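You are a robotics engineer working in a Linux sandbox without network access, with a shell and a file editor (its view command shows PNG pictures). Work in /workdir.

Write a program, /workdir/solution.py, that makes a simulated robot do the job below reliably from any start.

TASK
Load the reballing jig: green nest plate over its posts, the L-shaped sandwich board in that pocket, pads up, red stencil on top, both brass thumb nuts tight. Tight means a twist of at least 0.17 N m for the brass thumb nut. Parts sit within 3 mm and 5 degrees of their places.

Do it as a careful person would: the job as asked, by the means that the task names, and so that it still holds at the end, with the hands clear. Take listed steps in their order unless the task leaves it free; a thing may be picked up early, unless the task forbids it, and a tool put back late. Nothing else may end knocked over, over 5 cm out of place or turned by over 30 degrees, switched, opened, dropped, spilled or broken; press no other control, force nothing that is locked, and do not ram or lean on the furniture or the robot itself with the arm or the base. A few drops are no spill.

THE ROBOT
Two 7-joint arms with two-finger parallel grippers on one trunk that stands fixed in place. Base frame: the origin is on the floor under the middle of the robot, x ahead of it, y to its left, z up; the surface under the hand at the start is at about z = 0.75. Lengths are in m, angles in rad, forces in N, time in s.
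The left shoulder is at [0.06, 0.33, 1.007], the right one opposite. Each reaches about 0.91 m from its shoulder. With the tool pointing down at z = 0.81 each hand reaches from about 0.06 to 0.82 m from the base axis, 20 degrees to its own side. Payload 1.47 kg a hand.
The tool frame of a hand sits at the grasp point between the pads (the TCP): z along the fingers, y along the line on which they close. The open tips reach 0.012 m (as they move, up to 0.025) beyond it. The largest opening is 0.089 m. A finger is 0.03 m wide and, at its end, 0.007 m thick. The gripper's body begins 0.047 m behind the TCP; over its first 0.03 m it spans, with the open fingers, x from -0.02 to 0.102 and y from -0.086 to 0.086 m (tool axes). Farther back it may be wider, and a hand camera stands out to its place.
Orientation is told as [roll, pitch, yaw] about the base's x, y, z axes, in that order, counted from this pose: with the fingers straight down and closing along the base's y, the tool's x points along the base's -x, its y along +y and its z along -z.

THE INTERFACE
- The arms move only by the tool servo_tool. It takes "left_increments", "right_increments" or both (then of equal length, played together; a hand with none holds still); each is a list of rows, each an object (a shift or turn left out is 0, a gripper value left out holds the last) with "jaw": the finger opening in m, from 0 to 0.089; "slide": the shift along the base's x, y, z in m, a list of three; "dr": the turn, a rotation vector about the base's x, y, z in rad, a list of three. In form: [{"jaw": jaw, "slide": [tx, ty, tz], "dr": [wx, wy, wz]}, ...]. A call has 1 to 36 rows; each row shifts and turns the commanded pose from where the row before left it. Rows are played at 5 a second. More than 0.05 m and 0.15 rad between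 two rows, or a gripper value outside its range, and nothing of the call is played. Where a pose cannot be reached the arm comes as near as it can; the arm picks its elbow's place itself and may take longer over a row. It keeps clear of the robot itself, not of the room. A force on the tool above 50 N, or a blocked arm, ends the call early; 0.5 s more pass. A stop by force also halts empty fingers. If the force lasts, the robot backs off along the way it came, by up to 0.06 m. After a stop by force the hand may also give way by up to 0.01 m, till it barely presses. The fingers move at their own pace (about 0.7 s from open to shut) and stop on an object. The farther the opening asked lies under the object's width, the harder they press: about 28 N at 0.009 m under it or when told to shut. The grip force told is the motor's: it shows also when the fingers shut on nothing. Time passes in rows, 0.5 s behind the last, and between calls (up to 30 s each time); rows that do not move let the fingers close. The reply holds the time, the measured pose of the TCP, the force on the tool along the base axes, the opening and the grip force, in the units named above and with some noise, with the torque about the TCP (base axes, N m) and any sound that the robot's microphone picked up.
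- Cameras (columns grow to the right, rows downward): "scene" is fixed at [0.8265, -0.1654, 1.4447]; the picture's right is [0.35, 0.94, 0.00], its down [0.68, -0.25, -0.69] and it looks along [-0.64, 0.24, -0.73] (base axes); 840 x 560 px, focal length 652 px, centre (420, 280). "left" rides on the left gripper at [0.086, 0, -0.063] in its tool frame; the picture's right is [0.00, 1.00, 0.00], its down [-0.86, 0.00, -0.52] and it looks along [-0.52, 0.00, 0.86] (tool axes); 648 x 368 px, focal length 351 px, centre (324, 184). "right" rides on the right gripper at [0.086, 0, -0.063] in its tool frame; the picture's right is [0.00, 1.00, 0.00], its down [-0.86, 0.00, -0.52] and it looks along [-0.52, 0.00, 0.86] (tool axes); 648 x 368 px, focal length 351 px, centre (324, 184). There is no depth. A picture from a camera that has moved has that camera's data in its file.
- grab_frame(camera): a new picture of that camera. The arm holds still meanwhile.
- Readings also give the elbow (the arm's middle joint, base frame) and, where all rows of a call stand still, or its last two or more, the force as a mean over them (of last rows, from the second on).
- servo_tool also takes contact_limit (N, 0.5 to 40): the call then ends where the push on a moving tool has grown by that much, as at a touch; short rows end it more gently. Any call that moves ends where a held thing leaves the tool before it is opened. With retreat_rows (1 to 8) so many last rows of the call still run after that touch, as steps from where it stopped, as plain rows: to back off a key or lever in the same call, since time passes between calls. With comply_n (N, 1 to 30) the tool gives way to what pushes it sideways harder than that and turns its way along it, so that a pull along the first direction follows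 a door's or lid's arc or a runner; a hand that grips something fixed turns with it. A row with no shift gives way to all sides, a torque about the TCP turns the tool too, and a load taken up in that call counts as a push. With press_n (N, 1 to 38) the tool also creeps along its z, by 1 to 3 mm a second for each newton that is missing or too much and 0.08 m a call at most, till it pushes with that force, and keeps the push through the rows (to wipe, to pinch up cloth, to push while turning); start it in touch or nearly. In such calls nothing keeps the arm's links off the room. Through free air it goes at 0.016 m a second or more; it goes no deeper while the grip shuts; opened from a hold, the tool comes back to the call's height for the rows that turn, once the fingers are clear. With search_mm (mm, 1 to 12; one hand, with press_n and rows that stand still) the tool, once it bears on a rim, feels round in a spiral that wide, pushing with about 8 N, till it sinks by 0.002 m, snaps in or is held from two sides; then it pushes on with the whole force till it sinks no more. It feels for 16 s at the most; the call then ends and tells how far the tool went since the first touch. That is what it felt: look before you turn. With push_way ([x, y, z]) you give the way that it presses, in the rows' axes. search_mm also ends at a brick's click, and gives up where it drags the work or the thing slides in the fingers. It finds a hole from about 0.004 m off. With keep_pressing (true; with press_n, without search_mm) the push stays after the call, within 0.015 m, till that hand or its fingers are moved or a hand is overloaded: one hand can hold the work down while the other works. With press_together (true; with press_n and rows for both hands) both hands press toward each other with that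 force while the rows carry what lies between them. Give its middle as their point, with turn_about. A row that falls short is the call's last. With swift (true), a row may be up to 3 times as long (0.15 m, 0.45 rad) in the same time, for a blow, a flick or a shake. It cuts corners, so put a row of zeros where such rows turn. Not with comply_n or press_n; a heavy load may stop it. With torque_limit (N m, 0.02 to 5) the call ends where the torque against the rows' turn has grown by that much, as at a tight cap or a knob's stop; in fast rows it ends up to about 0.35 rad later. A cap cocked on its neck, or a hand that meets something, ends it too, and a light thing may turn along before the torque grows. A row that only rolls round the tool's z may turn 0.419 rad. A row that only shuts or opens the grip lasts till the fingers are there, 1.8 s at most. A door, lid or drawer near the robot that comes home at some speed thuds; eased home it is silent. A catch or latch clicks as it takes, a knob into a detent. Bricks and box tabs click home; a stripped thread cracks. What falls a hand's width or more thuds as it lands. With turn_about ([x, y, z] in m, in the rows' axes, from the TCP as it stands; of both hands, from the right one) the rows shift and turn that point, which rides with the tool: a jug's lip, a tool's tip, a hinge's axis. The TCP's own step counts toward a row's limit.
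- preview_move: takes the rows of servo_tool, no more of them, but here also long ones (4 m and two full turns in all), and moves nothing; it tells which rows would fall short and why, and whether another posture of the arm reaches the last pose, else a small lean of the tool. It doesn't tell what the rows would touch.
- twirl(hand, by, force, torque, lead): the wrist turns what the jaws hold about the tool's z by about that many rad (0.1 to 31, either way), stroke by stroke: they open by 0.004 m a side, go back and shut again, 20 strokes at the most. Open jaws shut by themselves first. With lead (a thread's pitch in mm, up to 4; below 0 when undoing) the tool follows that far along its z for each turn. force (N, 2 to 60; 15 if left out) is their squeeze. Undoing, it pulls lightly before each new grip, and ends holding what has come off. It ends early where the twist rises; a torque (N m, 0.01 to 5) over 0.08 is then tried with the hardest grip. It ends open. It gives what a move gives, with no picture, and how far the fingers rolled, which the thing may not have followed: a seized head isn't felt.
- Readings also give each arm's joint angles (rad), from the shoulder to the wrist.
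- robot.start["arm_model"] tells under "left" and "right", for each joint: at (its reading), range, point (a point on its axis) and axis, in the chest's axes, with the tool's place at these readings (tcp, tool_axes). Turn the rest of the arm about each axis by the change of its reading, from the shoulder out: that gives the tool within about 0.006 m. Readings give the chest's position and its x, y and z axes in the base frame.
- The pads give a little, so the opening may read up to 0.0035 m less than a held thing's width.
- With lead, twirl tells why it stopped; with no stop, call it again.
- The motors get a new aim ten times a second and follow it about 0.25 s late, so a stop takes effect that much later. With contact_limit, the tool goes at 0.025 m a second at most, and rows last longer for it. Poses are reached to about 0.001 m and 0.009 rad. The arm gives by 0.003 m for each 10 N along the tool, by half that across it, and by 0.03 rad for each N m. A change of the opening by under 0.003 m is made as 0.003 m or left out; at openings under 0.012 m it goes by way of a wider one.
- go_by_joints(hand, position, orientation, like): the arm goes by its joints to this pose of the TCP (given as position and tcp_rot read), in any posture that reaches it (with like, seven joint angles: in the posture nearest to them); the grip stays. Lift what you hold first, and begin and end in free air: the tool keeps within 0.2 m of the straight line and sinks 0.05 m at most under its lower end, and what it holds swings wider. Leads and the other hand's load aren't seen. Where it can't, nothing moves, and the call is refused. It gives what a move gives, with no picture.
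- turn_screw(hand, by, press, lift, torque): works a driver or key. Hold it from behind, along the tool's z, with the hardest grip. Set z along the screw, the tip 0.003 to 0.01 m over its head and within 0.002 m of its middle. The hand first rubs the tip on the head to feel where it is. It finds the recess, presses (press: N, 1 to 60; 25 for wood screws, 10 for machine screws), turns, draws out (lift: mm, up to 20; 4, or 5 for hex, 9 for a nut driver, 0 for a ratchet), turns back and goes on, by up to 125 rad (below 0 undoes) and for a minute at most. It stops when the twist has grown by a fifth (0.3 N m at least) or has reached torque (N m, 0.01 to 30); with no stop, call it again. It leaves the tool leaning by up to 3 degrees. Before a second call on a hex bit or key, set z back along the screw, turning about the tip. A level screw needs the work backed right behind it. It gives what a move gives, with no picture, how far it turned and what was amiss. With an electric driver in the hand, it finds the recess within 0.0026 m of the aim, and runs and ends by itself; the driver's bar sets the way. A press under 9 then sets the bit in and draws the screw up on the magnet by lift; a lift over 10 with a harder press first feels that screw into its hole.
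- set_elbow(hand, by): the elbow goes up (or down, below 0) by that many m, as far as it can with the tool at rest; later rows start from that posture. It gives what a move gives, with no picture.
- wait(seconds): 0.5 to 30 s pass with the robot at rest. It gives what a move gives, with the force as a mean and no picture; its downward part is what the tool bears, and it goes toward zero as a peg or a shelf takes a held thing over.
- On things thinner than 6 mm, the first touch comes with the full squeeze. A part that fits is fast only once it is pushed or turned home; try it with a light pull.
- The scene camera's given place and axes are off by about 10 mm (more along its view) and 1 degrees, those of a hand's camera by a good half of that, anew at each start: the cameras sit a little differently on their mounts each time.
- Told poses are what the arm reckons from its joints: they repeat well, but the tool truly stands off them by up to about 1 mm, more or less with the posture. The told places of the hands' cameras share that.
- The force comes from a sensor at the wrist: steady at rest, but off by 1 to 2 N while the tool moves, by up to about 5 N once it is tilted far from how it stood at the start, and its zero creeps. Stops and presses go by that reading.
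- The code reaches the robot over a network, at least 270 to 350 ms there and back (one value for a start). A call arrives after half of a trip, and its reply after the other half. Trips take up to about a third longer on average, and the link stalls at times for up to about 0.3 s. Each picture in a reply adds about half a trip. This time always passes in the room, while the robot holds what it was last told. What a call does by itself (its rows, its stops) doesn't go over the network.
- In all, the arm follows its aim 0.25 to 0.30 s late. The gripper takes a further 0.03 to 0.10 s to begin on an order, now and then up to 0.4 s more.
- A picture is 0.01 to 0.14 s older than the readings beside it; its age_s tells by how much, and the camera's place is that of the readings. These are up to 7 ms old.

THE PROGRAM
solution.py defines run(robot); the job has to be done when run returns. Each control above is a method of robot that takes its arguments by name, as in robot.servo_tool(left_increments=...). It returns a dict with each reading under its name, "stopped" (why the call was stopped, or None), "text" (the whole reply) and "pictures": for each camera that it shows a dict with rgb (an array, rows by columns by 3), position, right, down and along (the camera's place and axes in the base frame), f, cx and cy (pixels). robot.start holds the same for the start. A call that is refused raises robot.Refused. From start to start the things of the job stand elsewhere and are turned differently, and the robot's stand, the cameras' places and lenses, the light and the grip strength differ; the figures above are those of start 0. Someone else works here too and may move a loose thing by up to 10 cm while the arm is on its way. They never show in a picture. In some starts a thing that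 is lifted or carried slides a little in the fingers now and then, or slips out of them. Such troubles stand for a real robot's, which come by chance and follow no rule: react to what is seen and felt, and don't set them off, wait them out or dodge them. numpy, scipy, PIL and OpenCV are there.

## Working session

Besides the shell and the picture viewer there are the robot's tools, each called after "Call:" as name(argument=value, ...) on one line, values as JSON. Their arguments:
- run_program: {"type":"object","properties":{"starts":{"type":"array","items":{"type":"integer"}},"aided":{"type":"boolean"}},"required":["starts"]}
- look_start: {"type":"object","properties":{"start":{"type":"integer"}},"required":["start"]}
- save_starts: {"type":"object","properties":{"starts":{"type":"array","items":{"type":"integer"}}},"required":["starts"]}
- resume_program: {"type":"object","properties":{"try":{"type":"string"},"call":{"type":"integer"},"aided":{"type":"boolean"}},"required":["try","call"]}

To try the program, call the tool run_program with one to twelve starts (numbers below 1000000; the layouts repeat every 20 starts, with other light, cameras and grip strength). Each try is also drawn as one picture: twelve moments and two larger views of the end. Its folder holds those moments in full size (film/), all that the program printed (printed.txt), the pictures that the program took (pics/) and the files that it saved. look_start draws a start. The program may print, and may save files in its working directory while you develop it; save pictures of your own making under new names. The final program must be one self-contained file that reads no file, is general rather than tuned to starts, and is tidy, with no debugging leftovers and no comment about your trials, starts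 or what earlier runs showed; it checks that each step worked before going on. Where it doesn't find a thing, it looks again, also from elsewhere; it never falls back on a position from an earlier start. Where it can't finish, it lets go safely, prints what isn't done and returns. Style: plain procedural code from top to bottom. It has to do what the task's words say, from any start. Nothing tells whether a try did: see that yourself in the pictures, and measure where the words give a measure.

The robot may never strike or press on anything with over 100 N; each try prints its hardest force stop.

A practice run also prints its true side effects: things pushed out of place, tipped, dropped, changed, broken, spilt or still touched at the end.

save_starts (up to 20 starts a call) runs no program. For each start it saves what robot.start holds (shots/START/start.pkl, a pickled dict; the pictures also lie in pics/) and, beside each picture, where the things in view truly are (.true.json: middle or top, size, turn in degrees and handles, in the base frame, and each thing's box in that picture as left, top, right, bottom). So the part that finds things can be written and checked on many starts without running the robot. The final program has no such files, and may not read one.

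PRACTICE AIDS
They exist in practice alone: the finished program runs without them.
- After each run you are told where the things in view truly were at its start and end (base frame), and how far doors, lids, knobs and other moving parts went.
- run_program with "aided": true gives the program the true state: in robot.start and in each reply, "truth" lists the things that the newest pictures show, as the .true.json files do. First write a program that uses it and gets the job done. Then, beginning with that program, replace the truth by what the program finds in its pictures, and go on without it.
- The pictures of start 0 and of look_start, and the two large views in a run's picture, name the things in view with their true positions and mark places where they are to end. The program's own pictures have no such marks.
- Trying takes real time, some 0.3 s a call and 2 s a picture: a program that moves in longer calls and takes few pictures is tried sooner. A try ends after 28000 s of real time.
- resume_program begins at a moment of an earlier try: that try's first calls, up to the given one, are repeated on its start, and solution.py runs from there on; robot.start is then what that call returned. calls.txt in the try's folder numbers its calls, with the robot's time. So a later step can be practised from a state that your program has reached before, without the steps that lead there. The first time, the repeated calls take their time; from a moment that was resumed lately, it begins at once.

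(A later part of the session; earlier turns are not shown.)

Call:
run_program(starts=[21,22,23,24,26,27])

```text
start 21: the program ran to its end; ended at 647 s after 304 calls; force stops 1, the hardest at 99 N; side effects: none; picture: runs/013_start21/film.png
truly, at the start (base frame, m): green nest plate middle [0.377, 0.17, 0.755], turned 15.0 degrees; sandwich board middle [0.482, 0.176, 0.752], turned 120.0 degrees; red stencil middle [0.471, -0.241, 0.754], turned -10.0 degrees; brass thumb nut middle [0.406, -0.098, 0.757], turned -179.0 degrees; brass thumb nut middle [0.322, 0.01, 0.757], turned -49.0 degrees; board brush middle [0.59, -0.178, 0.753], turned 121.0 degrees; drinking glass middle [0.562, 0.305, 0.793], turned 90.0 degrees; reballing jig middle [0.465, 0.02, 0.774], turned -90.0 degrees; press weight middle [0.665, -0.24, 0.776], turned 66.0 degrees; old phone screen middle [0.61, -0.385, 0.751], turned 90.0 degrees; battery charger plug middle [0.63, 0.39, 0.806], turned 0.0 degrees; steel parts dish middle [0.665, -0.065, 0.758], turned 90.0 degrees; polishing cloth middle [0.614, 0.056, 0.75], its own corners [[0.699, 0.016, 0.751], [0.653, 0.136, 0.75], [0.532, 0.096, 0.751], [0.578, -0.024, 0.75]], 100% lying open; battery charger cord middle [0.705, 0.293, 0.759]
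truly, at the end (base frame, m): green nest plate middle [0.465, 0.02, 0.773], turned -90.0 degrees; sandwich board middle [0.465, 0.008, 0.779], turned -152.0 degrees; red stencil middle [0.471, -0.241, 0.754], turned -10.0 degrees; brass thumb nut middle [0.406, -0.098, 0.757], turned -179.0 degrees; brass thumb nut middle [0.317, 0.01, 0.757], turned -49.0 degrees; drinking glass middle [0.562, 0.305, 0.793], turned 90.0 degrees; battery charger plug middle [0.63, 0.39, 0.806], turned 0.0 degrees; old phone screen middle [0.61, -0.385, 0.751], turned 90.0 degrees
truly, parts that move: third right small parts cabinet drawer slides from 0 (shut) to 125 (open) mm: 0 at the start, 0 to 0 on the way, 0 at the end
't get hold of the board.
[464] #43 measure board left [461.2  14.9 775.5] [ 0.23 -0.07 26.61] share 0.92 | [-0.9 -0.5 -0.9] [ 0.72 -0.35  1.24]
[467] #44 measure board left [461.3  15.  776.1] [ 0.26 -0.06 26.63] share 0.96 | [0.1 0.1 0.5] [0.03 0.   0.02]
[477] touch 0.0027 [0.7, 0.3, -0.8]
[481] gripped 0.0203 0.1 [0.9, 0.1, 2.9]
The fingers didn't get hold of the board.
[491] #45 measure board left [463.8  15.3 774.7] [-0.66 -0.29 27.33] share 0.90 | [ 2.4 -0.9 -1.4] [-0.94 -0.01  0.7 ]
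[494] #46 measure board left [463.   14.9 776.2] [-0.44  0.01 27.41] share 0.92 | [-0.9  0.1  1.5] [0.28 0.24 0.08]
[504] touch 0.0027 [0.9, 0.2, -0.1]
[508] gripped 0.0196 0.1 [0.9, -0.1, 3.2]
The fingers didn't get hold of the board.
[519] #47 measure board left [462.2  12.7 774.9] [ 0.09  0.27 27.68] share 0.92 | [-1.7 -1.6 -1.3] [0.57 0.12 0.28]
[522] #48 measure board left [462.9  12.9 776.2] [ 0.12 -0.08 27.62] share 0.96 | [ 0.7 -0.1  1.3] [-0.05 -0.35 -0.07]
[531] touch 0.0027 [0.5, 0.7, -0.4]
[535] gripped 0.0203 0.1 [1.4, 0.5, 1.3]
The fingers didn't get hold of the board.
[545] #49 measure board left [457.9  10.9 784.3] [-1.62  2.66 27.24] share 0.20 | [-5.4  0.5  8.1] [-1.03  3.05 -0.37]
[550] #50 measure board left [472.6  17.2 756.5] [ -9.98 -15.55  21.16] share 0.30 | [ 10.5  -0.8 -19.7] [-13.43 -12.55  -6.2 ]
[562] survey ['board'] [] ['[422.9   1.7 750. ] [-0.   -0.   35.27]']
[569] #51 measure board left [500.8  20.4 733.2] [ 3.58 -1.5  29.05] share 0.15 | [ 74.4 -29.7 -16.8] [ 2.92 -2.49 -6.21]
[574] #52 measure board left [489.9  31.7 738.5] [ 1.03 -4.49 26.72] share 0.24 | [ 72.  -14.1 -11.5] [-0.37 -4.56 -8.54]
[586] survey ['board'] [] ['[422.9   1.7 750. ] [-0.   -0.   35.28]']
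[592] #53 measure board left [502.8  21.5 730.5] [ 2.95 -3.02 28.51] share 0.18 | [ 76.7 -30.  -19.5] [ 1.87 -3.74 -6.76]
[597] #54 measure board left [490.   31.9 738.8] [ 0.71 -4.81 26.14] share 0.24 | [ 72.2 -14.  -11.2] [-0.78 -4.76 -9.12]
[609] survey ['board'] ['board'] []
[617] #55 measure board left [488.9  18.6 728.2] [ 5.09 -6.38 28.26] share 0.20 | [ 11.5  -2.6 -21.8] [ 3.26 -7.39 -1.15]
[622] #56 measure board left [473.5  23.8 744.8] [-3.29 -6.68 25.23] share 0.30 | [ 0.7  9.5 -5.2] [-4.84 -5.58 -4.18]
[634] survey ['board'] ['board'] []
Stopped: I can't make out the board
Not done: board, stencil, nut 1, nut 2
camera left [-3.7 -3.4  1.9] [-0.26 -0.34 -1.15] [-0.0008 -0.0001  0.0013]
camera right [-0.8 -3.6 -7.7] [-0.27  0.28  0.01] [-0.0002 -0.0005  0.0002]

start 22: the program ran to its end; ended at 783 s after 282 calls; force stops 0; side effects: none; picture: runs/013_start22/film.png
truly, at the start (base frame, m): green nest plate middle [0.476, 0.181, 0.755], turned -111.0 degrees; sandwich board middle [0.37, 0.189, 0.752], turned 103.0 degrees; red stencil middle [0.502, -0.194, 0.754], turned 90.0 degrees; brass thumb nut middle [0.339, -0.103, 0.757], turned -175.0 degrees; brass thumb nut middle [0.44, -0.092, 0.757], turned 5.0 degrees; drinking glass middle [0.562, 0.305, 0.793], turned 90.0 degrees; reballing jig middle [0.465, 0.02, 0.774], turned -90.0 degrees; board brush middle [0.59, -0.178, 0.753], turned 121.0 degrees; battery charger plug middle [0.63, 0.39, 0.806], turned 0.0 degrees; polishing cloth middle [0.614, 0.056, 0.75], its own corners [[0.699, 0.016, 0.751], [0.653, 0.136, 0.75], [0.532, 0.096, 0.751], [0.578, -0.024, 0.75]], 100% lying open; press weight middle [0.665, -0.24, 0.776], turned 66.0 degrees; battery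 charger cord middle [0.705, 0.293, 0.759]; old phone screen middle [0.61, -0.385, 0.751], turned 90.0 degrees; steel parts dish middle [0.665, -0.065, 0.758], turned 90.0 degrees; spare battery middle [0.745, 0.225, 0.752], turned 86.0 degrees; spare battery middle [0.75, 0.145, 0.752], turned 93.0 degrees
truly, at the end (base frame, m): green nest plate middle [0.463, 0.021, 0.773], turned -89.0 degrees; red stencil middle [0.462, 0.022, 0.783], turned -88.0 degrees; brass thumb nut middle [0.461, 0.06, 0.794], turned -149.0 degrees; brass thumb nut middle [0.463, -0.018, 0.794], turned -67.0 degrees; old phone screen middle [0.61, -0.385, 0.751], turned 90.0 degrees; logic board middle [0.61, -0.515, 0.751], turned 92.0 degrees
truly, parts that move: right mat lid turns from 0 (shut) to 150 (open) degrees: -0 at the start, -0 to -0 on the way, -0 at the end
87 | [ 0.   0.3 -0. ] [-0. -0.  0.]
[580] held [ -0.2  -0.2 -28.5] [0.11 0.11 0.  ]
[585] #60 in hand nut 2 right [490.8   2.2 811.4] [   1.2     0.25 -142.38] share 0.87 | [ -0.8  -0.2 -27.8] [0.11 0.41 0.  ]
[585] #61 measure stencil right [462.9  23.8 779. ] [ 0.    0.   92.23] share 0.98 | [ 1.9  1.5 -0. ] [-0.   -0.    0.17]
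[588] #62 in hand nut 2 right [463.9 -15.9 799.2] [   0.36   -0.19 -141.81] share 0.90 | [ -0.1  -0.2 -28.6] [0.11 0.44 0.  ]
[588] #63 measure stencil right [462.8  23.8 779. ] [ 0.    0.   92.21] share 1.00 | [-0.   0.1  0. ] [ 0.   -0.   -0.03]
[593] #64 in hand nut 2 right [463.8 -15.2 799.7] [   0.44   -0.17 -142.26] share 0.92 | [ -0.1  -0.3 -28.3] [0.11 0.39 0.  ]
[593] #65 measure stencil right [462.9  23.6 779. ] [ 0.    0.   92.15] share 1.00 | [-0.1 -0.1 -0. ] [-0.    0.   -0.06]
[596] lowered nut 2 0.0002 [-0.8, 0.2, -0.6] [-0.12, -0.1, -0.01] stopped in row 8 (right hand): the force on the tool changed by as much as was asked; the commanded pose now lies on the row's line, as far along as the tool got
[596] #66 measure stencil right [462.6  23.6 779. ] [ 0.    0.   92.16] share 1.00 | [-0.1  0.3  0. ] [ 0.   -0.    0.01]
[596] #67 nut height nut 2 right [464.2 -15.4 793.6] [ 0.   -0.   92.16] share 0.76 | [-0.  -0.1  0.8] [-0. -0.  0.]
[600] #68 measure stencil right [462.6  23.6 779. ] [ 0.    0.   92.15] share 1.00 | [0. 0. 0.] [-0.    0.   -0.01]
[656] twirl [464.1 -16.1 815.8] [   0.85   -0.75 -167.02] 13.003 6 None []
[658] #69 measure stencil right [462.8  23.4 779. ] [ 0.    0.   92.03] share 1.00 | [-0.2 -0.2 -0. ] [-0.    0.   -0.12]
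[712] twirl [464.3 -17.3 816.3] [  -0.8     0.34 -167.59] 13.003 6 None []
[714] #70 measure stencil right [462.3  23.  779. ] [ 0.    0.   92.36] share 1.00 | [-0.5  0.5  0. ] [ 0.   -0.    0.33]
[768] twirl [463.5 -17.1 816. ] [ -0.3    0.17 120.26] 11.851 6 the twist at the wrist rose to the torque asked for []
[772] #71 measure stencil right [462.4  22.9 779. ] [ 0.   0.  91.8] share 1.00 | [-0.  -0.1 -0. ] [-0.    0.   -0.56]
[775] #72 measure stencil right [462.1  23.  779. ] [ 0.    0.   91.81] share 1.00 | [0.  0.3 0. ] [ 0.   -0.    0.01]
[775] #73 nut height nut 2 right [463.5 -16.  787.6] [ 0.   -0.   91.81] share 0.74 | [-0.  -0.1  0.6] [-0. -0.  0.]
The nut 2 is in its place.
The jig is loaded and both nuts are tight.
camera left [-3.  -1.4  7.4] [ 0.52  0.23 -0.13] [ 0.0011 -0.0002  0.0008]
camera right [ 1.4 -1.   6.2] [-0.28  0.17 -0.03] [ 0.0005  0.0008 -0.0001]

start 23: the program ran to its end; ended at 695 s after 239 calls; force stops 0; side effects: none; picture: runs/013_start23/film.png
truly, at the start (base frame, m): green nest plate middle [0.43, 0.154, 0.755], turned 65.0 degrees; sandwich board middle [0.25, -0.017, 0.752], turned -69.0 degrees; red stencil middle [0.274, -0.132, 0.754], turned -104.0 degrees; brass thumb nut middle [0.435, -0.194, 0.757], turned -160.0 degrees; brass thumb nut middle [0.315, 0.141, 0.757], turned -83.0 degrees; drinking glass middle [0.512, 0.305, 0.793], turned 90.0 degrees; board brush middle [0.54, -0.178, 0.753], turned 121.0 degrees; reballing jig middle [0.415, 0.02, 0.774], turned -90.0 degrees; battery charger plug middle [0.58, 0.39, 0.806], turned 0.0 degrees; press weight middle [0.615, -0.24, 0.776], turned 66.0 degrees; polishing cloth middle [0.564, 0.056, 0.75], its own corners [[0.649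, 0.016, 0.751], [0.603, 0.136, 0.75], [0.482, 0.096, 0.751], [0.528, -0.024, 0.75]], 100% lying open; steel parts dish middle [0.615, -0.065, 0.758], turned 90.0 degrees; battery charger cord middle [0.655, 0.293, 0.759]; old phone screen middle [0.56, -0.385, 0.751], turned 90.0 degrees; spare battery middle [0.695, 0.225, 0.752], turned 86.0 degrees; spare battery middle [0.7, 0.145, 0.752], turned 93.0 degrees
truly, at the end (base frame, m): green nest plate middle [0.415, 0.019, 0.773], turned -89.0 degrees; red stencil middle [0.414, 0.019, 0.783], turned -89.0 degrees; brass thumb nut middle [0.415, -0.019, 0.794], turned 121.0 degrees; brass thumb nut middle [0.414, 0.059, 0.794], turned 29.0 degrees; drinking glass middle [0.512, 0.305, 0.793], turned 90.0 degrees; old phone screen middle [0.56, -0.385, 0.751], turned 90.0 degrees
ure nut right [ 436.1 -195.8  750. ] [ 0.   -0.   38.34] share 0.86 | [0.2 0.  0. ] [ 0. -0.  0.]
[496] touch 0.0002 [-0.3, 0.3, -0.6]
[500] gripped 0.0241 19.9 [-0.2, 0.4, -0.5]
[500] #48 measure nut right [ 436.4 -195.6  750. ] [ 0.   -0.   38.34] share 0.81 | [ 0.3 -0.   0. ] [-0.  0. -0.]
[500] held [  0.7   0.4 -28.2] [ 0.   -0.17 -0.  ]
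[506] #49 in hand nut 2 right [440.9  -0.2 812.2] [   0.35   -0.03 -139.  ] share 0.92 | [  0.1   0.5 -27.6] [ 0.    0.36 -0.  ]
[506] #50 measure stencil right [415.9  18.8 779. ] [ 0.    0.   90.89] share 1.00 | [0.3 0.4 0. ] [ 0.   -0.    0.15]
[511] #51 in hand nut 2 right [415.9 -19.8 800.5] [   0.55    0.05 -139.  ] share 0.83 | [  0.4   0.5 -28. ] [ 0.    0.53 -0.  ]
[511] #52 measure stencil right [415.9  19.1 779. ] [ 0.    0.   90.82] share 0.96 | [0.3 0.1 0. ] [ 0.   -0.   -0.07]
[514] lowered nut 2 0.0007 [-0.1, 0.1, -0.2] [-0.08, -0.05, 0.0] stopped in row 9 (right hand): the force on the tool changed by as much as was asked; the commanded pose now lies on the row's line, as far along as the tool got
[514] #53 measure stencil right [415.9  19.1 779. ] [ 0.    0.   90.62] share 1.00 | [ 0. -0. -0.] [ 0.   -0.   -0.21]
[514] #54 nut height nut 2 right [416.3 -19.9 793.6] [ 0.   -0.   90.62] share 0.70 | [-0.   0.   0.8] [-0. -0.  0.]
[518] #55 measure stencil right [415.9  19.1 779. ] [ 0.   0.  90.6] share 1.00 | [-0. -0.  0.] [-0.    0.   -0.02]
[570] twirl [416.6 -19.8 816.1] [   0.55    1.41 -163.57] 13.003 6 None []
[572] #56 measure stencil right [415.9  18.9 779. ] [ 0.   0.  90.9] share 0.99 | [-0.2 -0.  -0. ] [ 0.  -0.   0.3]
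[623] twirl [417.3 -20.  816.1] [  -1.37    0.22 -163.92] 13.003 6 None []
[625] #57 measure stencil right [416.3  18.4 779. ] [ 0.   0.  91.4] share 1.00 | [-0.5 -0.4 -0. ] [ 0.  -0.   0.5]
[676] twirl [417.4 -20.5 815.6] [  0.45  -0.54 128.51] 11.362 6 the twist at the wrist rose to the torque asked for []
[680] #58 measure stencil right [415.9  18.5 779. ] [ 0.    0.   91.24] share 1.00 | [0.  0.4 0. ] [-0.    0.   -0.16]
[687] #59 measure stencil right [416.2  18.3 779. ] [ 0.    0.   91.21] share 1.00 | [-0.2 -0.3  0. ] [-0.    0.   -0.03]
[687] #60 nut height nut 2 right [417.  -20.7 787.7] [ 0.    0.   91.21] share 0.65 | [-0.   0.1  0.7] [-0. -0.  0.]
The nut 2 is in its place.
The jig is loaded and both nuts are tight.
camera left [ 0.1  2.1 17.7] [-0.22 -0.17  0.04] [ 0.0007 -0.0014  0.0011]
camera right [ 2.   7.8 -3.9] [-0.03  0.18  0.28] [ 0.0014  0.0001 -0.0007]

start 24: the program ran to its end; ended at 708 s after 242 calls; force stops 0; side effects: none; picture: runs/013_start24/film.png
truly, at the start (base frame, m): green nest plate middle [0.457, 0.093, 0.755], turned 30.0 degrees; sandwich board middle [0.506, -0.346, 0.752], turned -140.0 degrees; red stencil middle [0.414, -0.196, 0.754], turned -11.0 degrees; brass thumb nut middle [0.358, -0.078, 0.757], turned 26.0 degrees; brass thumb nut middle [0.408, -0.366, 0.757], turned -59.0 degrees; reballing jig middle [0.465, -0.08, 0.774], turned -90.0 degrees; old phone screen middle [0.61, -0.485, 0.751], turned 90.0 degrees; drinking glass middle [0.562, 0.205, 0.793], turned 90.0 degrees; logic board middle [0.61, -0.615, 0.751], turned 92.0 degrees; polishing cloth middle [0.614, -0.044, 0.75], its own corners [[0.699, -0.084, 0.751], [0.653, 0.036, 0.75], [0.532, -0.004, 0.751],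 [0.578, -0.124, 0.75]], 100% lying open; board brush middle [0.59, -0.278, 0.753], turned 121.0 degrees; press weight middle [0.665, -0.34, 0.776], turned 66.0 degrees; logic board middle [0.61, -0.69, 0.751], turned 88.0 degrees; battery charger plug middle [0.63, 0.29, 0.806], turned 0.0 degrees; yellow spudger middle [0.76, -0.453, 0.757], turned 90.0 degrees
truly, at the end (base frame, m): green nest plate middle [0.465, -0.08, 0.773], turned -91.0 degrees; red stencil middle [0.465, -0.081, 0.783], turned -91.0 degrees; brass thumb nut middle [0.466, -0.042, 0.794], turned 29.0 degrees; brass thumb nut middle [0.464, -0.12, 0.794], turned -127.0 degrees; battery charger plug middle [0.63, 0.29, 0.806], turned 0.0 degrees; drinking glass middle [0.562, 0.205, 0.793], turned 90.0 degrees; old phone screen middle [0.61, -0.485, 0.751], turned 90.0 degrees; board brush middle [0.59, -0.278, 0.753], turned 121.0 degrees
truly, parts that move: charger switch slides from 0 (shut) to 10 (open) mm: 0 at the start, 0 to 0 on the way, 0 at the end; right mat lid turns from 0 (shut) to 150 (open) degrees: -0 at the start, -0 to -0 on the way, -0 at the end
  83.03] share 0.87 | [0.4 0.1 0. ] [-0.    0.   -0.95]
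[510] touch 0.0002 [-0.3, 0.0, 0.3]
[514] gripped 0.0238 25.3 [0.1, 0.3, -0.1]
[514] #52 measure nut right [ 409.5 -365.5  750. ] [-0.    0.   80.76] share 0.79 | [ 0.4 -0.   0. ] [ 0.    0.   -2.27]
[514] held [ -0.9   0.1 -28.9] [-0.11  0.17 -0.  ]
[520] #53 in hand nut 2 right [ 492.7 -107.6  809.5] [  -1.44    0.13 -152.63] share 0.89 | [ -0.7   0.1 -31.4] [-0.11 -1.34  0.  ]
[520] #54 measure stencil right [466.7 -80.  779. ] [ 0.    0.   88.75] share 1.00 | [ 1.5 -0.7 -0. ] [ 0.  0. -0.]
[527] #55 in hand nut 2 right [ 465.6 -119.1  799.3] [  -2.45   -1.   -152.56] share 0.86 | [ -0.5   0.1 -31.7] [-0.11 -1.8   0.  ]
[527] #56 measure stencil right [466.9 -80.2 779. ] [ 0.   -0.   88.68] share 1.00 | [-0.1 -0.2 -0. ] [-0.    0.   -0.07]
[530] lowered nut 2 0.0001 [-0.4, 0.0, 0.2] [-0.01, -0.03, 0.0] stopped in row 9 (right hand): the force on the tool changed by as much as was asked; the commanded pose now lies on the row's line, as far along as the tool got
[530] #57 measure stencil right [466.6 -80.  779. ] [ 0.    0.   88.91] share 1.00 | [0.1 0.3 0. ] [ 0.   -0.    0.22]
[530] #58 nut height nut 2 right [ 465.5 -119.   792.8] [ 0.   -0.   88.91] share 0.82 | [-0.   0.4 -0. ] [-0. -0. -0.]
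[534] #59 measure stencil right [466.7 -79.8 779. ] [ 0.   -0.   88.93] share 0.99 | [ 0.2 -0.1 -0. ] [-0.   -0.    0.03]
[588] twirl [ 465.6 -118.7  816.2] [  -1.52    0.32 -177.33] 13.003 6 None []
[590] #60 measure stencil right [466.4 -80.3 779. ] [ 0.   -0.   88.84] share 1.00 | [-0.5  0.3 -0. ] [-0.   0.  -0.1]
[643] twirl [ 465.7 -119.   816.9] [  -0.96   -1.44 -178.29] 13.003 6 None []
[645] #61 measure stencil right [466.5 -80.7 779. ] [ 0.   -0.   89.07] share 1.00 | [-0.3 -0.1  0. ] [-0.   -0.    0.23]
[694] twirl [ 465.3 -119.   815.4] [ -0.12  -0.16 106.57] 11.554 6 the twist at the wrist rose to the torque asked for []
[698] #62 measure stencil right [466.2 -80.3 779. ] [ 0.   -0.   88.85] share 1.00 | [ 0.4  0.3 -0. ] [ 0.    0.   -0.22]
[701] #63 measure stencil right [466.5 -80.6 779. ] [ 0.   -0.   88.83] share 1.00 | [-0.3 -0.3 -0. ] [ 0.   -0.   -0.02]
[701] #64 nut height nut 2 right [ 465.4 -119.6  786.6] [-0.   -0.   88.83] share 0.74 | [ 0.   0.3 -0.4] [-0.  0. -0.]
The nut 2 is in its place.
The jig is loaded and both nuts are tight.
camera left [-2.6 -0.7 -3.4] [ 0.83  0.03 -0.42] [ 0.0009 -0.0011  0.0009]
camera right [-3.1 -3.8  7.5] [-0.4   0.3   0.54] [ 0.0011  0.0001 -0.0001]

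start 26: the program ran to its end; ended at 816 s after 309 calls; force stops 0; side effects: none; picture: runs/013_start26/film.png
truly, at the start (base frame, m): green nest plate middle [0.443, 0.245, 0.755], turned 89.0 degrees; sandwich board middle [0.286, 0.195, 0.752], turned 62.0 degrees; red stencil middle [0.334, -0.064, 0.754], turned 137.0 degrees; brass thumb nut middle [0.366, 0.217, 0.757], turned -18.0 degrees; brass thumb nut middle [0.326, 0.086, 0.757], turned -120.0 degrees; reballing jig middle [0.415, 0.07, 0.774], turned -90.0 degrees; board brush middle [0.54, -0.128, 0.753], turned 121.0 degrees; steel parts dish middle [0.615, -0.015, 0.758], turned 90.0 degrees; polishing cloth middle [0.564, 0.106, 0.75], its own corners [[0.649, 0.066, 0.751], [0.603, 0.186, 0.75], [0.482, 0.146, 0.751], [0.528, 0.026, 0.75]], 100% lying open; press weight middle [0.615, -0.19, 0.776], turned 66.0 degrees; battery charger plug middle [0.58, 0.44, 0.806], turned 0.0 degrees; drinking glass middle [0.512, 0.355, 0.793], turned 90.0 degrees; blunt opening shim middle [0.737, -0.18, 0.754], turned 90.0 degrees; old phone screen middle [0.56, -0.335, 0.751], turned 90.0 degrees; battery charger cord middle [0.655, 0.343, 0.759]; spare battery middle [0.7, 0.195, 0.752], turned 93.0 degrees
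truly, at the end (base frame, m): green nest plate middle [0.415, 0.07, 0.773], turned -89.0 degrees; red stencil middle [0.415, 0.069, 0.783], turned -89.0 degrees; brass thumb nut middle [0.414, 0.109, 0.794], turned 48.0 degrees; brass thumb nut middle [0.415, 0.031, 0.794], turned 125.0 degrees; drinking glass middle [0.512, 0.355, 0.793], turned 90.0 degrees; logic board middle [0.56, -0.465, 0.751], turned 92.0 degrees; old phone screen middle [0.56, -0.335, 0.751], turned 90.0 degrees; logic board middle [0.56, -0.54, 0.751], turned 88.0 degrees; glass dish middle [0.522, -0.65, 0.766], turned 90.0 degrees
truly, parts that move: charger switch slides from 0 (shut) to 10 (open) mm: 0 at the start, 0 to 0 on the way, 0 at the end
.6 -1.5  2.5] [-0.19 -1.34 -0.  ]
[604] held [ -2.5   0.6 -26.2] [-0.05  1.23  0.  ]
[611] #69 in hand nut 2 right [434.5  52.7 812.8] [   0.3     0.04 -134.47] share 0.96 | [ -1.    0.5 -27.6] [-0.05  0.51  0.  ]
[611] #70 measure stencil right [414.4  70.6 779. ] [ 0.    0.   90.09] share 1.00 | [-0.2  0.7 -0. ] [ 0.   -0.    0.25]
[618] #71 in hand nut 2 right [412.6  30.5 799.1] [   0.07    0.1  -134.53] share 0.88 | [ -0.    0.6 -28.5] [-0.05 -0.03  0.  ]
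[618] #72 measure stencil right [414.4  70.3 779. ] [ 0.    0.   90.18] share 0.99 | [-0.2  0.   0. ] [ 0.   -0.    0.09]
[620] #73 in hand nut 2 right [414.8  31.4 800.1] [   0.2     0.15 -134.53] share 0.87 | [ -0.1   0.6 -28.3] [-0.05  0.08  0.  ]
[620] #74 measure stencil right [414.4  70.5 779. ] [ 0.    0.   90.15] share 1.00 | [ 0.2 -0.   0. ] [-0.    0.   -0.02]
[624] lowered nut 2 0.0003 [-0.5, -0.4, 0.2] [-0.01, 0.01, 0.0] stopped in row 10 (right hand): the force on the tool changed by as much as was asked; the commanded pose now lies on the row's line, as far along as the tool got
[624] #75 measure stencil right [414.8  70.6 779. ] [ 0.   0.  90.4] share 1.00 | [ 0.1 -0.4 -0. ] [ 0.   -0.    0.24]
[624] #76 nut height nut 2 right [414.8  31.6 793.2] [ 0.   0.  90.4] share 0.82 | [-0.   0.3  0.4] [-0. -0. -0.]
[628] #77 measure stencil right [414.8  70.6 779. ] [ 0.    0.   90.38] share 1.00 | [-0. -0.  0.] [-0.    0.   -0.02]
[679] twirl [413.6  31.9 816.3] [  -0.32   -0.06 -159.97] 13.003 6 None []
[681] #78 measure stencil right [414.2  70.4 779. ] [ 0.    0.   90.11] share 0.98 | [-0.2  0.6 -0. ] [ 0.   -0.   -0.26]
[737] twirl [414.1  30.9 817. ] [   0.01    1.32 -159.79] 13.003 6 None []
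[739] #79 measure stencil right [414.5  70.  779. ] [ 0.    0.   90.38] share 0.97 | [-0.4 -0.3  0. ] [-0.   -0.    0.26]
[801] twirl [414.4  31.1 814.7] [  0.73  -0.36 109.2 ] 11.816 7 the twist at the wrist rose to the torque asked for []
[805] #80 measure stencil right [414.8  69.7 779. ] [ 0.    0.   90.63] share 1.00 | [-0.3 -0.2 -0. ] [-0.    0.    0.25]
[808] #81 measure stencil right [414.9  69.4 779. ] [ 0.    0.   90.66] share 0.97 | [-0.3 -0.1  0. ] [0.   0.   0.03]
[808] #82 nut height nut 2 right [414.5  30.4 786.7] [ 0.    0.   90.66] share 0.79 | [ 0.   0.8 -0.3] [-0.  0. -0.]
The nut 2 is in its place.
The jig is loaded and both nuts are tight.
camera left [ 4.3  1.6 -1.4] [0.36 0.16 0.04] [0.0008 0.0011 0.0013]
camera right [6.7 2.6 8.4] [ 0.02 -0.51 -0.07] [-0.0004  0.0006 -0.0001]

start 27: the program ran to its end; ended at 760 s after 273 calls; force stops 0; side effects: none; picture: runs/013_start27/film.png
truly, at the start (base frame, m): green nest plate middle [0.408, 0.198, 0.755], turned -148.0 degrees; sandwich board middle [0.355, 0.042, 0.752], turned 143.0 degrees; red stencil middle [0.449, -0.235, 0.754], turned 92.0 degrees; brass thumb nut middle [0.514, -0.194, 0.757], turned -122.0 degrees; brass thumb nut middle [0.401, -0.098, 0.757], turned -64.0 degrees; reballing jig middle [0.515, 0.02, 0.774], turned -90.0 degrees; drinking glass middle [0.612, 0.305, 0.793], turned 90.0 degrees; polishing cloth middle [0.664, 0.057, 0.75], its own corners [[0.749, 0.016, 0.751], [0.703, 0.136, 0.75], [0.582, 0.096, 0.751], [0.628, -0.024, 0.75]], 100% lying open; board brush middle [0.64, -0.178, 0.753], turned 121.0 degrees; battery charger plug middle [0.68, 0.39, 0.806], turned 0.0 degrees; old phone screen middle [0.66, -0.385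, 0.751], turned 90.0 degrees; press weight middle [0.715, -0.24, 0.776], turned 66.0 degrees; battery charger cord middle [0.755, 0.293, 0.759]
truly, at the end (base frame, m): green nest plate middle [0.515, 0.02, 0.773], turned -90.0 degrees; red stencil middle [0.515, 0.02, 0.783], turned -90.0 degrees; brass thumb nut middle [0.515, -0.019, 0.794], turned 147.0 degrees; brass thumb nut middle [0.515, 0.059, 0.794], turned -154.0 degrees; top right small parts cabinet drawer middle [0.515, 0.595, 0.848], slid to 0.0 (shut 0.0, open 0.125); drinking glass middle [0.612, 0.305, 0.793], turned 90.0 degrees; battery charger plug middle [0.68, 0.39, 0.806], turned 0.0 degrees
truly, parts that move: top right small parts cabinet drawer slides from 0 (shut) to 125 (open) mm: 0 at the start, 0 to 0 on the way, 0 at the end; third right small parts cabinet drawer slides from 0 (shut) to 125 (open) mm: 0 at the start, 0 to 0 on the way, 0 at the end; second right small parts cabinet drawer slides from 0 (shut) to 125 (open) mm: 0 at the start, 0 to 0 on the way, 0 at the end
750. ] [-0.    0.   78.43] share 0.86 | [ 0.  -0.1  0. ] [-0.  0. -0.]
[552] touch 0.0002 [0.1, 1.1, 0.7]
[556] gripped 0.0237 23.3 [0.3, 1.5, 0.4]
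[556] #61 measure nut right [ 516.1 -193.2  751.2] [ -0.13  -0.03 110.61] share 0.81 | [ 1.2 -0.1  1.2] [-0.1   0.05 32.18]
[556] held [ -1.2   0.6 -28.1] [-0.09 -0.31  0.  ]
[562] #62 in hand nut 2 right [541.9  -1.5 812.1] [   0.14   -0.15 -145.82] share 0.89 | [ -1.3   0.5 -28.6] [-0.09  0.18 -0.  ]
[562] #63 measure stencil right [516.4  21.  779. ] [ 0.    0.   90.06] share 1.00 | [ 0.4  0.2 -0. ] [ 0.   -0.    0.26]
[568] #64 in hand nut 2 right [516.1 -17.8 799.6] [  -0.23    0.45 -145.42] share 0.89 | [ -0.8   0.5 -28.9] [-0.09  0.05 -0.  ]
[568] #65 measure stencil right [516.6  21.1 779. ] [ 0.    0.   90.03] share 0.98 | [ 0.2 -0.1  0. ] [ 0.   -0.   -0.04]
[571] lowered nut 2 0.0004 [0.3, 1.0, 0.3] [-0.22, 0.06, 0.01] stopped in row 8 (right hand): the force on the tool changed by as much as was asked; the commanded pose now lies on the row's line, as far along as the tool got
[571] #66 measure stencil right [516.5  21.2 779. ] [ 0.    0.   90.09] share 0.99 | [ 0.   0.1 -0. ] [ 0.   -0.    0.07]
[571] #67 nut height nut 2 right [516.5 -17.9 793.7] [ 0.   -0.   90.09] share 0.75 | [-0.  -0.   0.9] [-0. -0.  0.]
[576] #68 measure stencil right [516.4  21.  779. ] [ 0.   -0.   90.07] share 1.00 | [-0.2  0.   0. ] [-0.    0.   -0.02]
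[631] twirl [515.9 -18.2 817.1] [   0.18    0.96 -170.62] 13.003 6 None []
[633] #69 measure stencil right [516.4  21.2 779. ] [ 0.   -0.   90.13] share 0.93 | [ 0.2  0.1 -0. ] [-0.    0.    0.06]
[688] twirl [516.6 -18.7 817.3] [  -0.8     0.37 -170.91] 13.003 6 None []
[690] #70 measure stencil right [516.3  20.5 779. ] [ 0.    0.   90.44] share 0.90 | [-0.7  0.1  0. ] [ 0.  -0.   0.3]
[744] twirl [515.7 -18.5 818.2] [  0.     0.57 108.17] 12.078 6 the twist at the wrist rose to the torque asked for []
[748] #71 measure stencil right [516.4  20.3 779. ] [ 0.    0.   90.37] share 0.95 | [-0.3 -0.1  0. ] [ 0.   -0.   -0.06]
[752] #72 measure stencil right [516.4  20.6 779. ] [ 0.    0.   90.28] share 0.99 | [ 0.3  0.  -0. ] [-0.    0.   -0.09]
[752] #73 nut height nut 2 right [516.9 -18.4 788.1] [ 0.    0.   90.28] share 0.67 | [-0.  -0.4  1.1] [-0. -0.  0.]
The nut 2 is in its place.
The jig is loaded and both nuts are tight.
camera left [ 0.6 -4.8 -3.3] [-0.04  0.17  0.24] [ 0.0011 -0.0002  0.0009]
camera right [ 3.6 -1.   0.4] [ 0.54 -0.05  0.13] [0.0004 0.0006 0.0001]
```

```bash
cd /workdir; ls; cat runs/013_start21/printed.txt | cut -c1-260
```

```text
base.py
build.sh
cal2.pkl
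dbg.py
dev.py
e1.py
e2.py
e3.py
fit0.py
lib.py
m.py
pics
runs
s.sh
shots
solution.py
src
src_v1
start0
t1.py
t10.py
t11.py
t12.py
t13.py
t14.py
t15.py
t2.py
t3.py
t4.py
t5.py
t6.py
t7.py
t8.py
t9.py
v
x1.py
[16] survey ['nest', 'stencil', 'jig', 'board', 'nut 1', 'nut 2'] ['stencil'] ['[344.2 160.4 750. ] [  -0.     -0.   -164.64]', '[437.7  11.5 750. ] [ 0.  0. 91.]', '[451.  167.9 750. ] [  0.   0. -59.]', '[ 379.5 -108.3  750. ] [ -0.    -0.   169.76]', '[291.
The left camera fits its views to 0.40 px.
The right camera fits its views to 0.26 px.
[136] #1 measure jig left [464.   20.1 750. ] [-0.   -0.   90.29] share 1.00 | [  8.2 -26.4  -0. ] [-0.    0.   -0.71]
[139] #2 measure jig left [463.8  19.7 750. ] [-0.   -0.   90.17] share 1.00 | [-0.4  0.2 -0. ] [-0.   -0.   -0.12]
[139] vote 1.1574273
[153] #3 measure nest right [377.2 167.9 750. ] [   0.     -0.   -165.18] share 1.00 | [-1.4  1.8  0. ] [ 0.    0.   -0.32]
[157] #4 measure nest right [376.9 168.4 750. ] [  -0.     -0.   -165.19] share 1.00 | [ 0.2 -0.5 -0. ] [ 0.   -0.   -0.02]
[167] touch -0.0005 [0.1, 0.0, 0.7]
[171] gripped 0.0547 26.1 [0.4, 0.4, -0.1]
[171] #5 measure nest right [376.7 169.3 750. ] [  -0.     -0.   -165.46] share 0.96 | [ 0. -1.  0.] [-0.    0.   -0.27]
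[171] held [ -0.5   0.2 -22.9] [ -0.45   0.18 179.87]
The nest has slipped out of the fingers.
[180] #6 measure nest right [385.3 154.  750. ] [  -0.     -0.   -174.09] share 1.00 | [  4.9 -24.4   0. ] [ 0.   -0.   -8.63]
[193] #7 measure jig left [463.9  19.7 750. ] [-0.   -0.   90.25] share 1.00 | [ 0.1 -0.1  0. ] [ 0.   -0.    0.08]
[195] #8 measure jig left [463.7  19.5 750. ] [-0.   -0.   90.16] share 1.00 | [-0.2  0.2 -0. ] [-0.    0.   -0.09]
[195] vote 1.0251689
[210] #9 measure nest right [385.7 154.1 750. ] [  -0.     -0.   -174.11] share 1.00 | [-0.4 -0.1  0. ] [-0.   -0.   -0.02]
[213] #10 measure nest right [385.2 154.3 750. ] [   0.      0.   -174.12] share 1.00 | [ 0.5 -0.3  0. ] [-0.    0.   -0.01]
[223] touch -0.0002 [0.0, 0.4, 0.6]
[227] gripped 0.0547 26.6 [-0.2, 0.0, 0.3]
[227] #11 measure nest right [384.7 155.4 750. ] [  -0.     -0.   -173.75] share 0.93 | [ 0.4 -1.1 -0. ] [-0.   -0.    0.37]
[227] held [  0.2   0.1 -23.1] [  0.    -0.   179.95]
The nest has slipped out of the fingers.
[238] #12 measure nest right [463.5   2.  788.3] [-18.61  18.11  90.24] share 1.00 | [-0.1 -0.1 38.3] [ 19.24  17.73 -93.19]
[240] #13 measure nest right [463.3   2.3 788.6] [-18.51  18.52  90.23] share 0.96 | [0.2 0.1 0.4] [0.31 0.19 0.08]
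[252] #14 measure nest left [461.4   3.3 788.4] [-18.91  18.07  90.49] share 0.93 | [1.  1.9 0.3] [-0.57 -0.03  0.14]
[255] #15 measure nest left [461.4   2.8 789. ] [-19.28  18.82  90.54] share 0.95 | [-0.7  0.   0.3] [0.22 0.7  0.19]
[265] touch -0.0061 [0.5, 0.1, -1.6]
[269] gripped 0.0553 26.4 [0.8, 0.2, -1.5]
[269] #16 measure nest left [461.3   2.9 789.1] [-18.66  18.82  90.51] share 0.90 | [0.  0.1 0.2] [ 0.39 -0.4  -0.  ]
[269] held [  0.    0.3 -23.2] [ 0.66 -0.24 -0.01]
[286] #17 measure nest left [376.7   3.3 750. ] [-0.    0.   91.36] share 0.86 | [ 0.2 -0.5  0. ] [-0.    0.   -0.25]
[290] #18 measure nest left [376.7   3.5 750. ] [ 0.   -0.   91.45] share 0.95 | [0.2 0.  0. ] [ 0.   -0.    0.09]
[297] touch 0.0002 [0.6, -0.4, -0.1]
[301] gripped 0.0553 25.9 [0.8, 0.0, -0.6]
[301] #19 measure nest left [376.3   3.  751. ] [-0.04 -0.13 91.54] share 1.00 | [-0.5  0.4  1. ] [-0.1  -0.06  0.09]
[301] held [ -0.5   0.  -22.7] [-0.45 -0.17 -0.07]
The nest has slipped out of the fingers.
[307] #20 measure nest left [375.8   3.  750. ] [-0.    0.   90.19] share 0.82 | [-0.9  1.   0. ] [-0.    0.   -1.36]
[310] #21 measure nest left [375.7   3.  750. ] [ 0.   -0.   90.32] share 0.93 | [-0.   0.1  0. ] [ 0.   -0.    0.14]
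[317] touch -0.0 [0.4, -0.2, -0.1]
[321] gripped 0.0547 26.5 [0.7, -0.3, -0.7]
[321] #22 measure nest left [375.9   2.6 751.1] [ 0.23 -0.05 90.22] share 1.00 | [-0.3 -0.2  1.1] [ 0.12 -0.18 -0.1 ]
[321] held [  0.    0.1 -22.7] [ 0.   -0.06  0.15]
[326] #23 in hand nest left [464.3  37.4 817.2] [ 0.4  -0.22 90.2 ] share 0.96 | [ -0.    0.2 -22.9] [ 0.   -0.28  0.19]
[326] #24 measure jig left [463.9  19.4 750. ] [ 0.   -0.   90.19] share 1.00 | [-0.1 -0.2  0. ] [ 0.   -0.    0.03]
[333] #25 in hand nest left [462.9  19.3 799.3] [ 0.06  0.39 90.25] share 0.94 | [ -0.1   0.1 -22.8] [ 0.   -0.19  0.12]
[333] #26 measure jig left [463.7  19.7 750. ] [-0.    0.   90.23] share 1.00 | [0.3 0.2 0. ] [0.   0.   0.03]
[339] #27 in hand nest left [463.   19.7 800.7] [-0.29  0.02 90.27] share 0.92 | [ -0.    0.1 -22.8] [ 0.   -0.32  0.2 ]
[339] #28 measure jig left [463.7  20.  750. ] [-0.    0.   90.08] share 1.00 | [ 0.3 -0.   0. ] [ 0.    0.   -0.15]
[345] #29 in hand nest left [463.2  19.7 799.2] [-0.41  0.15 89.77] share 0.96 | [ -0.1   0.1 -22.9] [ 0.   -0.16  0.16]
[345] #30 measure jig left [463.5  19.7 750. ] [ 0.   -0.   90.33] share 1.00 | [-0.3  0.2 -0. ] [-0.   -0.    0.25]
[352] lowered nest 0.0009 [0.9, -0.1, -0.7] [-0.03, 0.15, 0.02] stopped in row 25 (left hand): the force on the tool changed by as much as was asked; the commanded pose now lies on the row's line, as far along as the tool got
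[356] #31 seated nest left [463.9  19.8 768.7] [-0.61  0.15 89.74] share 0.99 | [ 0.1 -0.4  0.7] [-0.29  0.48 -0.59]
The nest is in its place.
[361] #32 measure board left [451.  167.8 750. ] [  0.  -0. -59.] share 0.01 | [-0. -0. -0.] [ 0. -0. -0.]
[364] #33 measure board left [480.2 176.  750. ] [  0.     0.   -59.94] share 0.97 | [ 8.1 29.2  0. ] [ 0.   -0.   -0.94]
[368] #34 measure board left [479.9 176.5 750. ] [  0.    -0.   -59.75] share 0.99 | [-0.6 -0.   0. ] [ 0.   -0.    0.19]
[375] touch 0.0002 [1.0, 0.1, -1.0]
[379] gripped 0.03 25.8 [0.9, -0.1, -0.9]
[379] #35 measure board left [479.5 176.3 750.1] [ -0.05   0.19 -59.49] share 0.91 | [-0.  -0.5  0.1] [-0.13  0.13  0.26]
[379] held [  9.4   0.2 -27. ] [   0.03    0.2  -179.81]
The board has slipped out of the fingers.
[392] #36 measure board left [446.5  22.3 741.4] [-5.85 -2.02 25.21] share 0.19 | [ -1.5 -21.6  -8.6] [-4.44 -5.07 84.64]
[399] #37 measure board left [440.1   9.6 742.2] [-4.62  2.03 25.61] share 0.22 | [  6.2 -33.6  -7.8] [-5.47 -0.58 85.06]
[409] survey ['board'] [] ['[415.3  20.4 750. ] [ 0.   -0.   24.33]']
[414] #38 measure board left [461.9  14.3 778.7] [-37.51  -3.52  28.22] share 0.30 | [ 40.  -24.8  28.7] [-37.03   4.42   4.76]
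[420] #39 measure board left [461.1  15.5 776. ] [ 0.31 -0.61 25.33] share 0.97 | [ 39.8 -23.4  26. ] [ 0.17 -0.66  1.  ]
[428] #40 measure board left [460.6  15.9 775.2] [-0.3  -0.27 25.28] share 0.91 | [-0.3  0.6 -0.8] [-0.52  0.46 -0.04]
[433] #41 measure board left [462.6  16.3 774.8] [ 0.17 -0.14 25.36] share 0.89 | [ 2.  -0.5 -0.4] [0.49 0.03 0.07]
[436] #42 measure board left [461.7  15.8 776.5] [-0.56  0.11 25.37] share 0.91 | [-1.  -0.   1.6] [-0.65  0.39  0.02]
[450] touch 0.0024 [1.3, 0.3, -0.4]
[454] gripped 0.0203 0.0 [0.7, 0.1, 3.1]
The fingers didn't get hold of the board.
[464] #43 measure board left [461.2  14.9 775.5] [ 0.23 -0.07 26.61] share 0.92 | [-0.9 -0.5 -0.9] [ 0.72 -0.35  1.24]
[467] #44 measure board left [461.3  15.  776.1] [ 0.26 -0.06 26.63] share 0.96 | [0.1 0.1 0.5] [0.03 0.   0.02]
[477] touch 0.0027 [0.7, 0.3, -0.8]
[481] gripped 0.0203 0.1 [0.9, 0.1, 2.9]
The fingers didn't get hold of the board.
[491] #45 measure board left [463.8  15.3 774.7] [-0.66 -0.29 27.33] share 0.90 | [ 2.4 -0.9 -1.4] [-0.94 -0.01  0.7 ]
[494] #46 measure board left [463.   14.9 776.2] [-0.44  0.01 27.41] share 0.92 | [-0.9  0.1  1.5] [0.28 0.24 0.08]
[504] touch 0.0027 [0.9, 0.2, -0.1]
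[508] gripped 0.0196 0.1 [0.9, -0.1, 3.2]
The fingers didn't get hold of the board.
[519] #47 measure board left [462.2  12.7 774.9] [ 0.09  0.27 27.68] share 0.92 | [-1.7 -1.6 -1.3] [0.57 0.12 0.28]
[522] #48 measure board left [462.9  12.9 776.2] [ 0.12 -0.08 27.62] share 0.96 | [ 0.7 -0.1  1.3] [-0.05 -0.35 -0.07]
[531] touch 0.0027 [0.5, 0.7, -0.4]
[535] gripped 0.0203 0.1 [1.4, 0.5, 1.3]
The fingers didn't get hold of the board.
[545] #49 measure board left [457.9  10.9 784.3] [-1.62  2.66 27.24] share 0.20 | [-5.4  0.5  8.1] [-1.03  3.05 -0.37]
[550] #50 measure board left [472.6  17.2 756.5] [ -9.98 -15.55  21.16] share 0.30 | [ 10.5  -0.8 -19.7] [-13.43 -12.55  -6.2 ]
[562] survey ['board'] [] ['[422.9   1.7 750. ] [-0.   -0.   35.27]']
[569] #51 measure board left [500.8  20.4 733.2] [ 3.58 -1.5  29.05] share 0.15 | [ 74.4 -29.7 -16.8] [ 2.92 -2.49 -6.21]
[574] #52 measure board left [489.9  31.7 738.5] [ 1.03 -4.49 26.72] share 0.24 | [ 72.  -14.1 -11.5] [-0.37 -4.56 -8.54]
[586] survey ['board'] [] ['[422.9   1.7 750. ] [-0.   -0.   35.28]']
[592] #53 measure board left [502.8  21.5 730.5] [ 2.95 -3.02 28.51] share 0.18 | [ 76.7 -30.  -19.5] [ 1.87 -3.74 -6.76]
[597] #54 measure board left [490.   31.9 738.8] [ 0.71 -4.81 26.14] share 0.24 | [ 72.2 -14.  -11.2] [-0.78 -4.76 -9.12]
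[609] survey ['board'] ['board'] []
[617] #55 measure board left [488.9  18.6 728.2] [ 5.09 -6.38 28.26] share 0.20 | [ 11.5  -2.6 -21.8] [ 3.26 -7.39 -1.15]
[622] #56 measure board left [473.5  23.8 744.8] [-3.29 -6.68 25.23] share 0.30 | [ 0.7  9.5 -5.2] [-4.84 -5.58 -4.18]
[634] survey ['board'] ['board'] []
Stopped: I can't make out the board
Not done: board, stencil, nut 1, nut 2
camera left [-3.7 -3.4  1.9] [-0.26 -0.34 -1.15] [-0.0008 -0.0001  0.0013]
camera right [-0.8 -3.6 -7.7] [-0.27  0.28  0.01] [-0.0002 -0.0005  0.0002]
```

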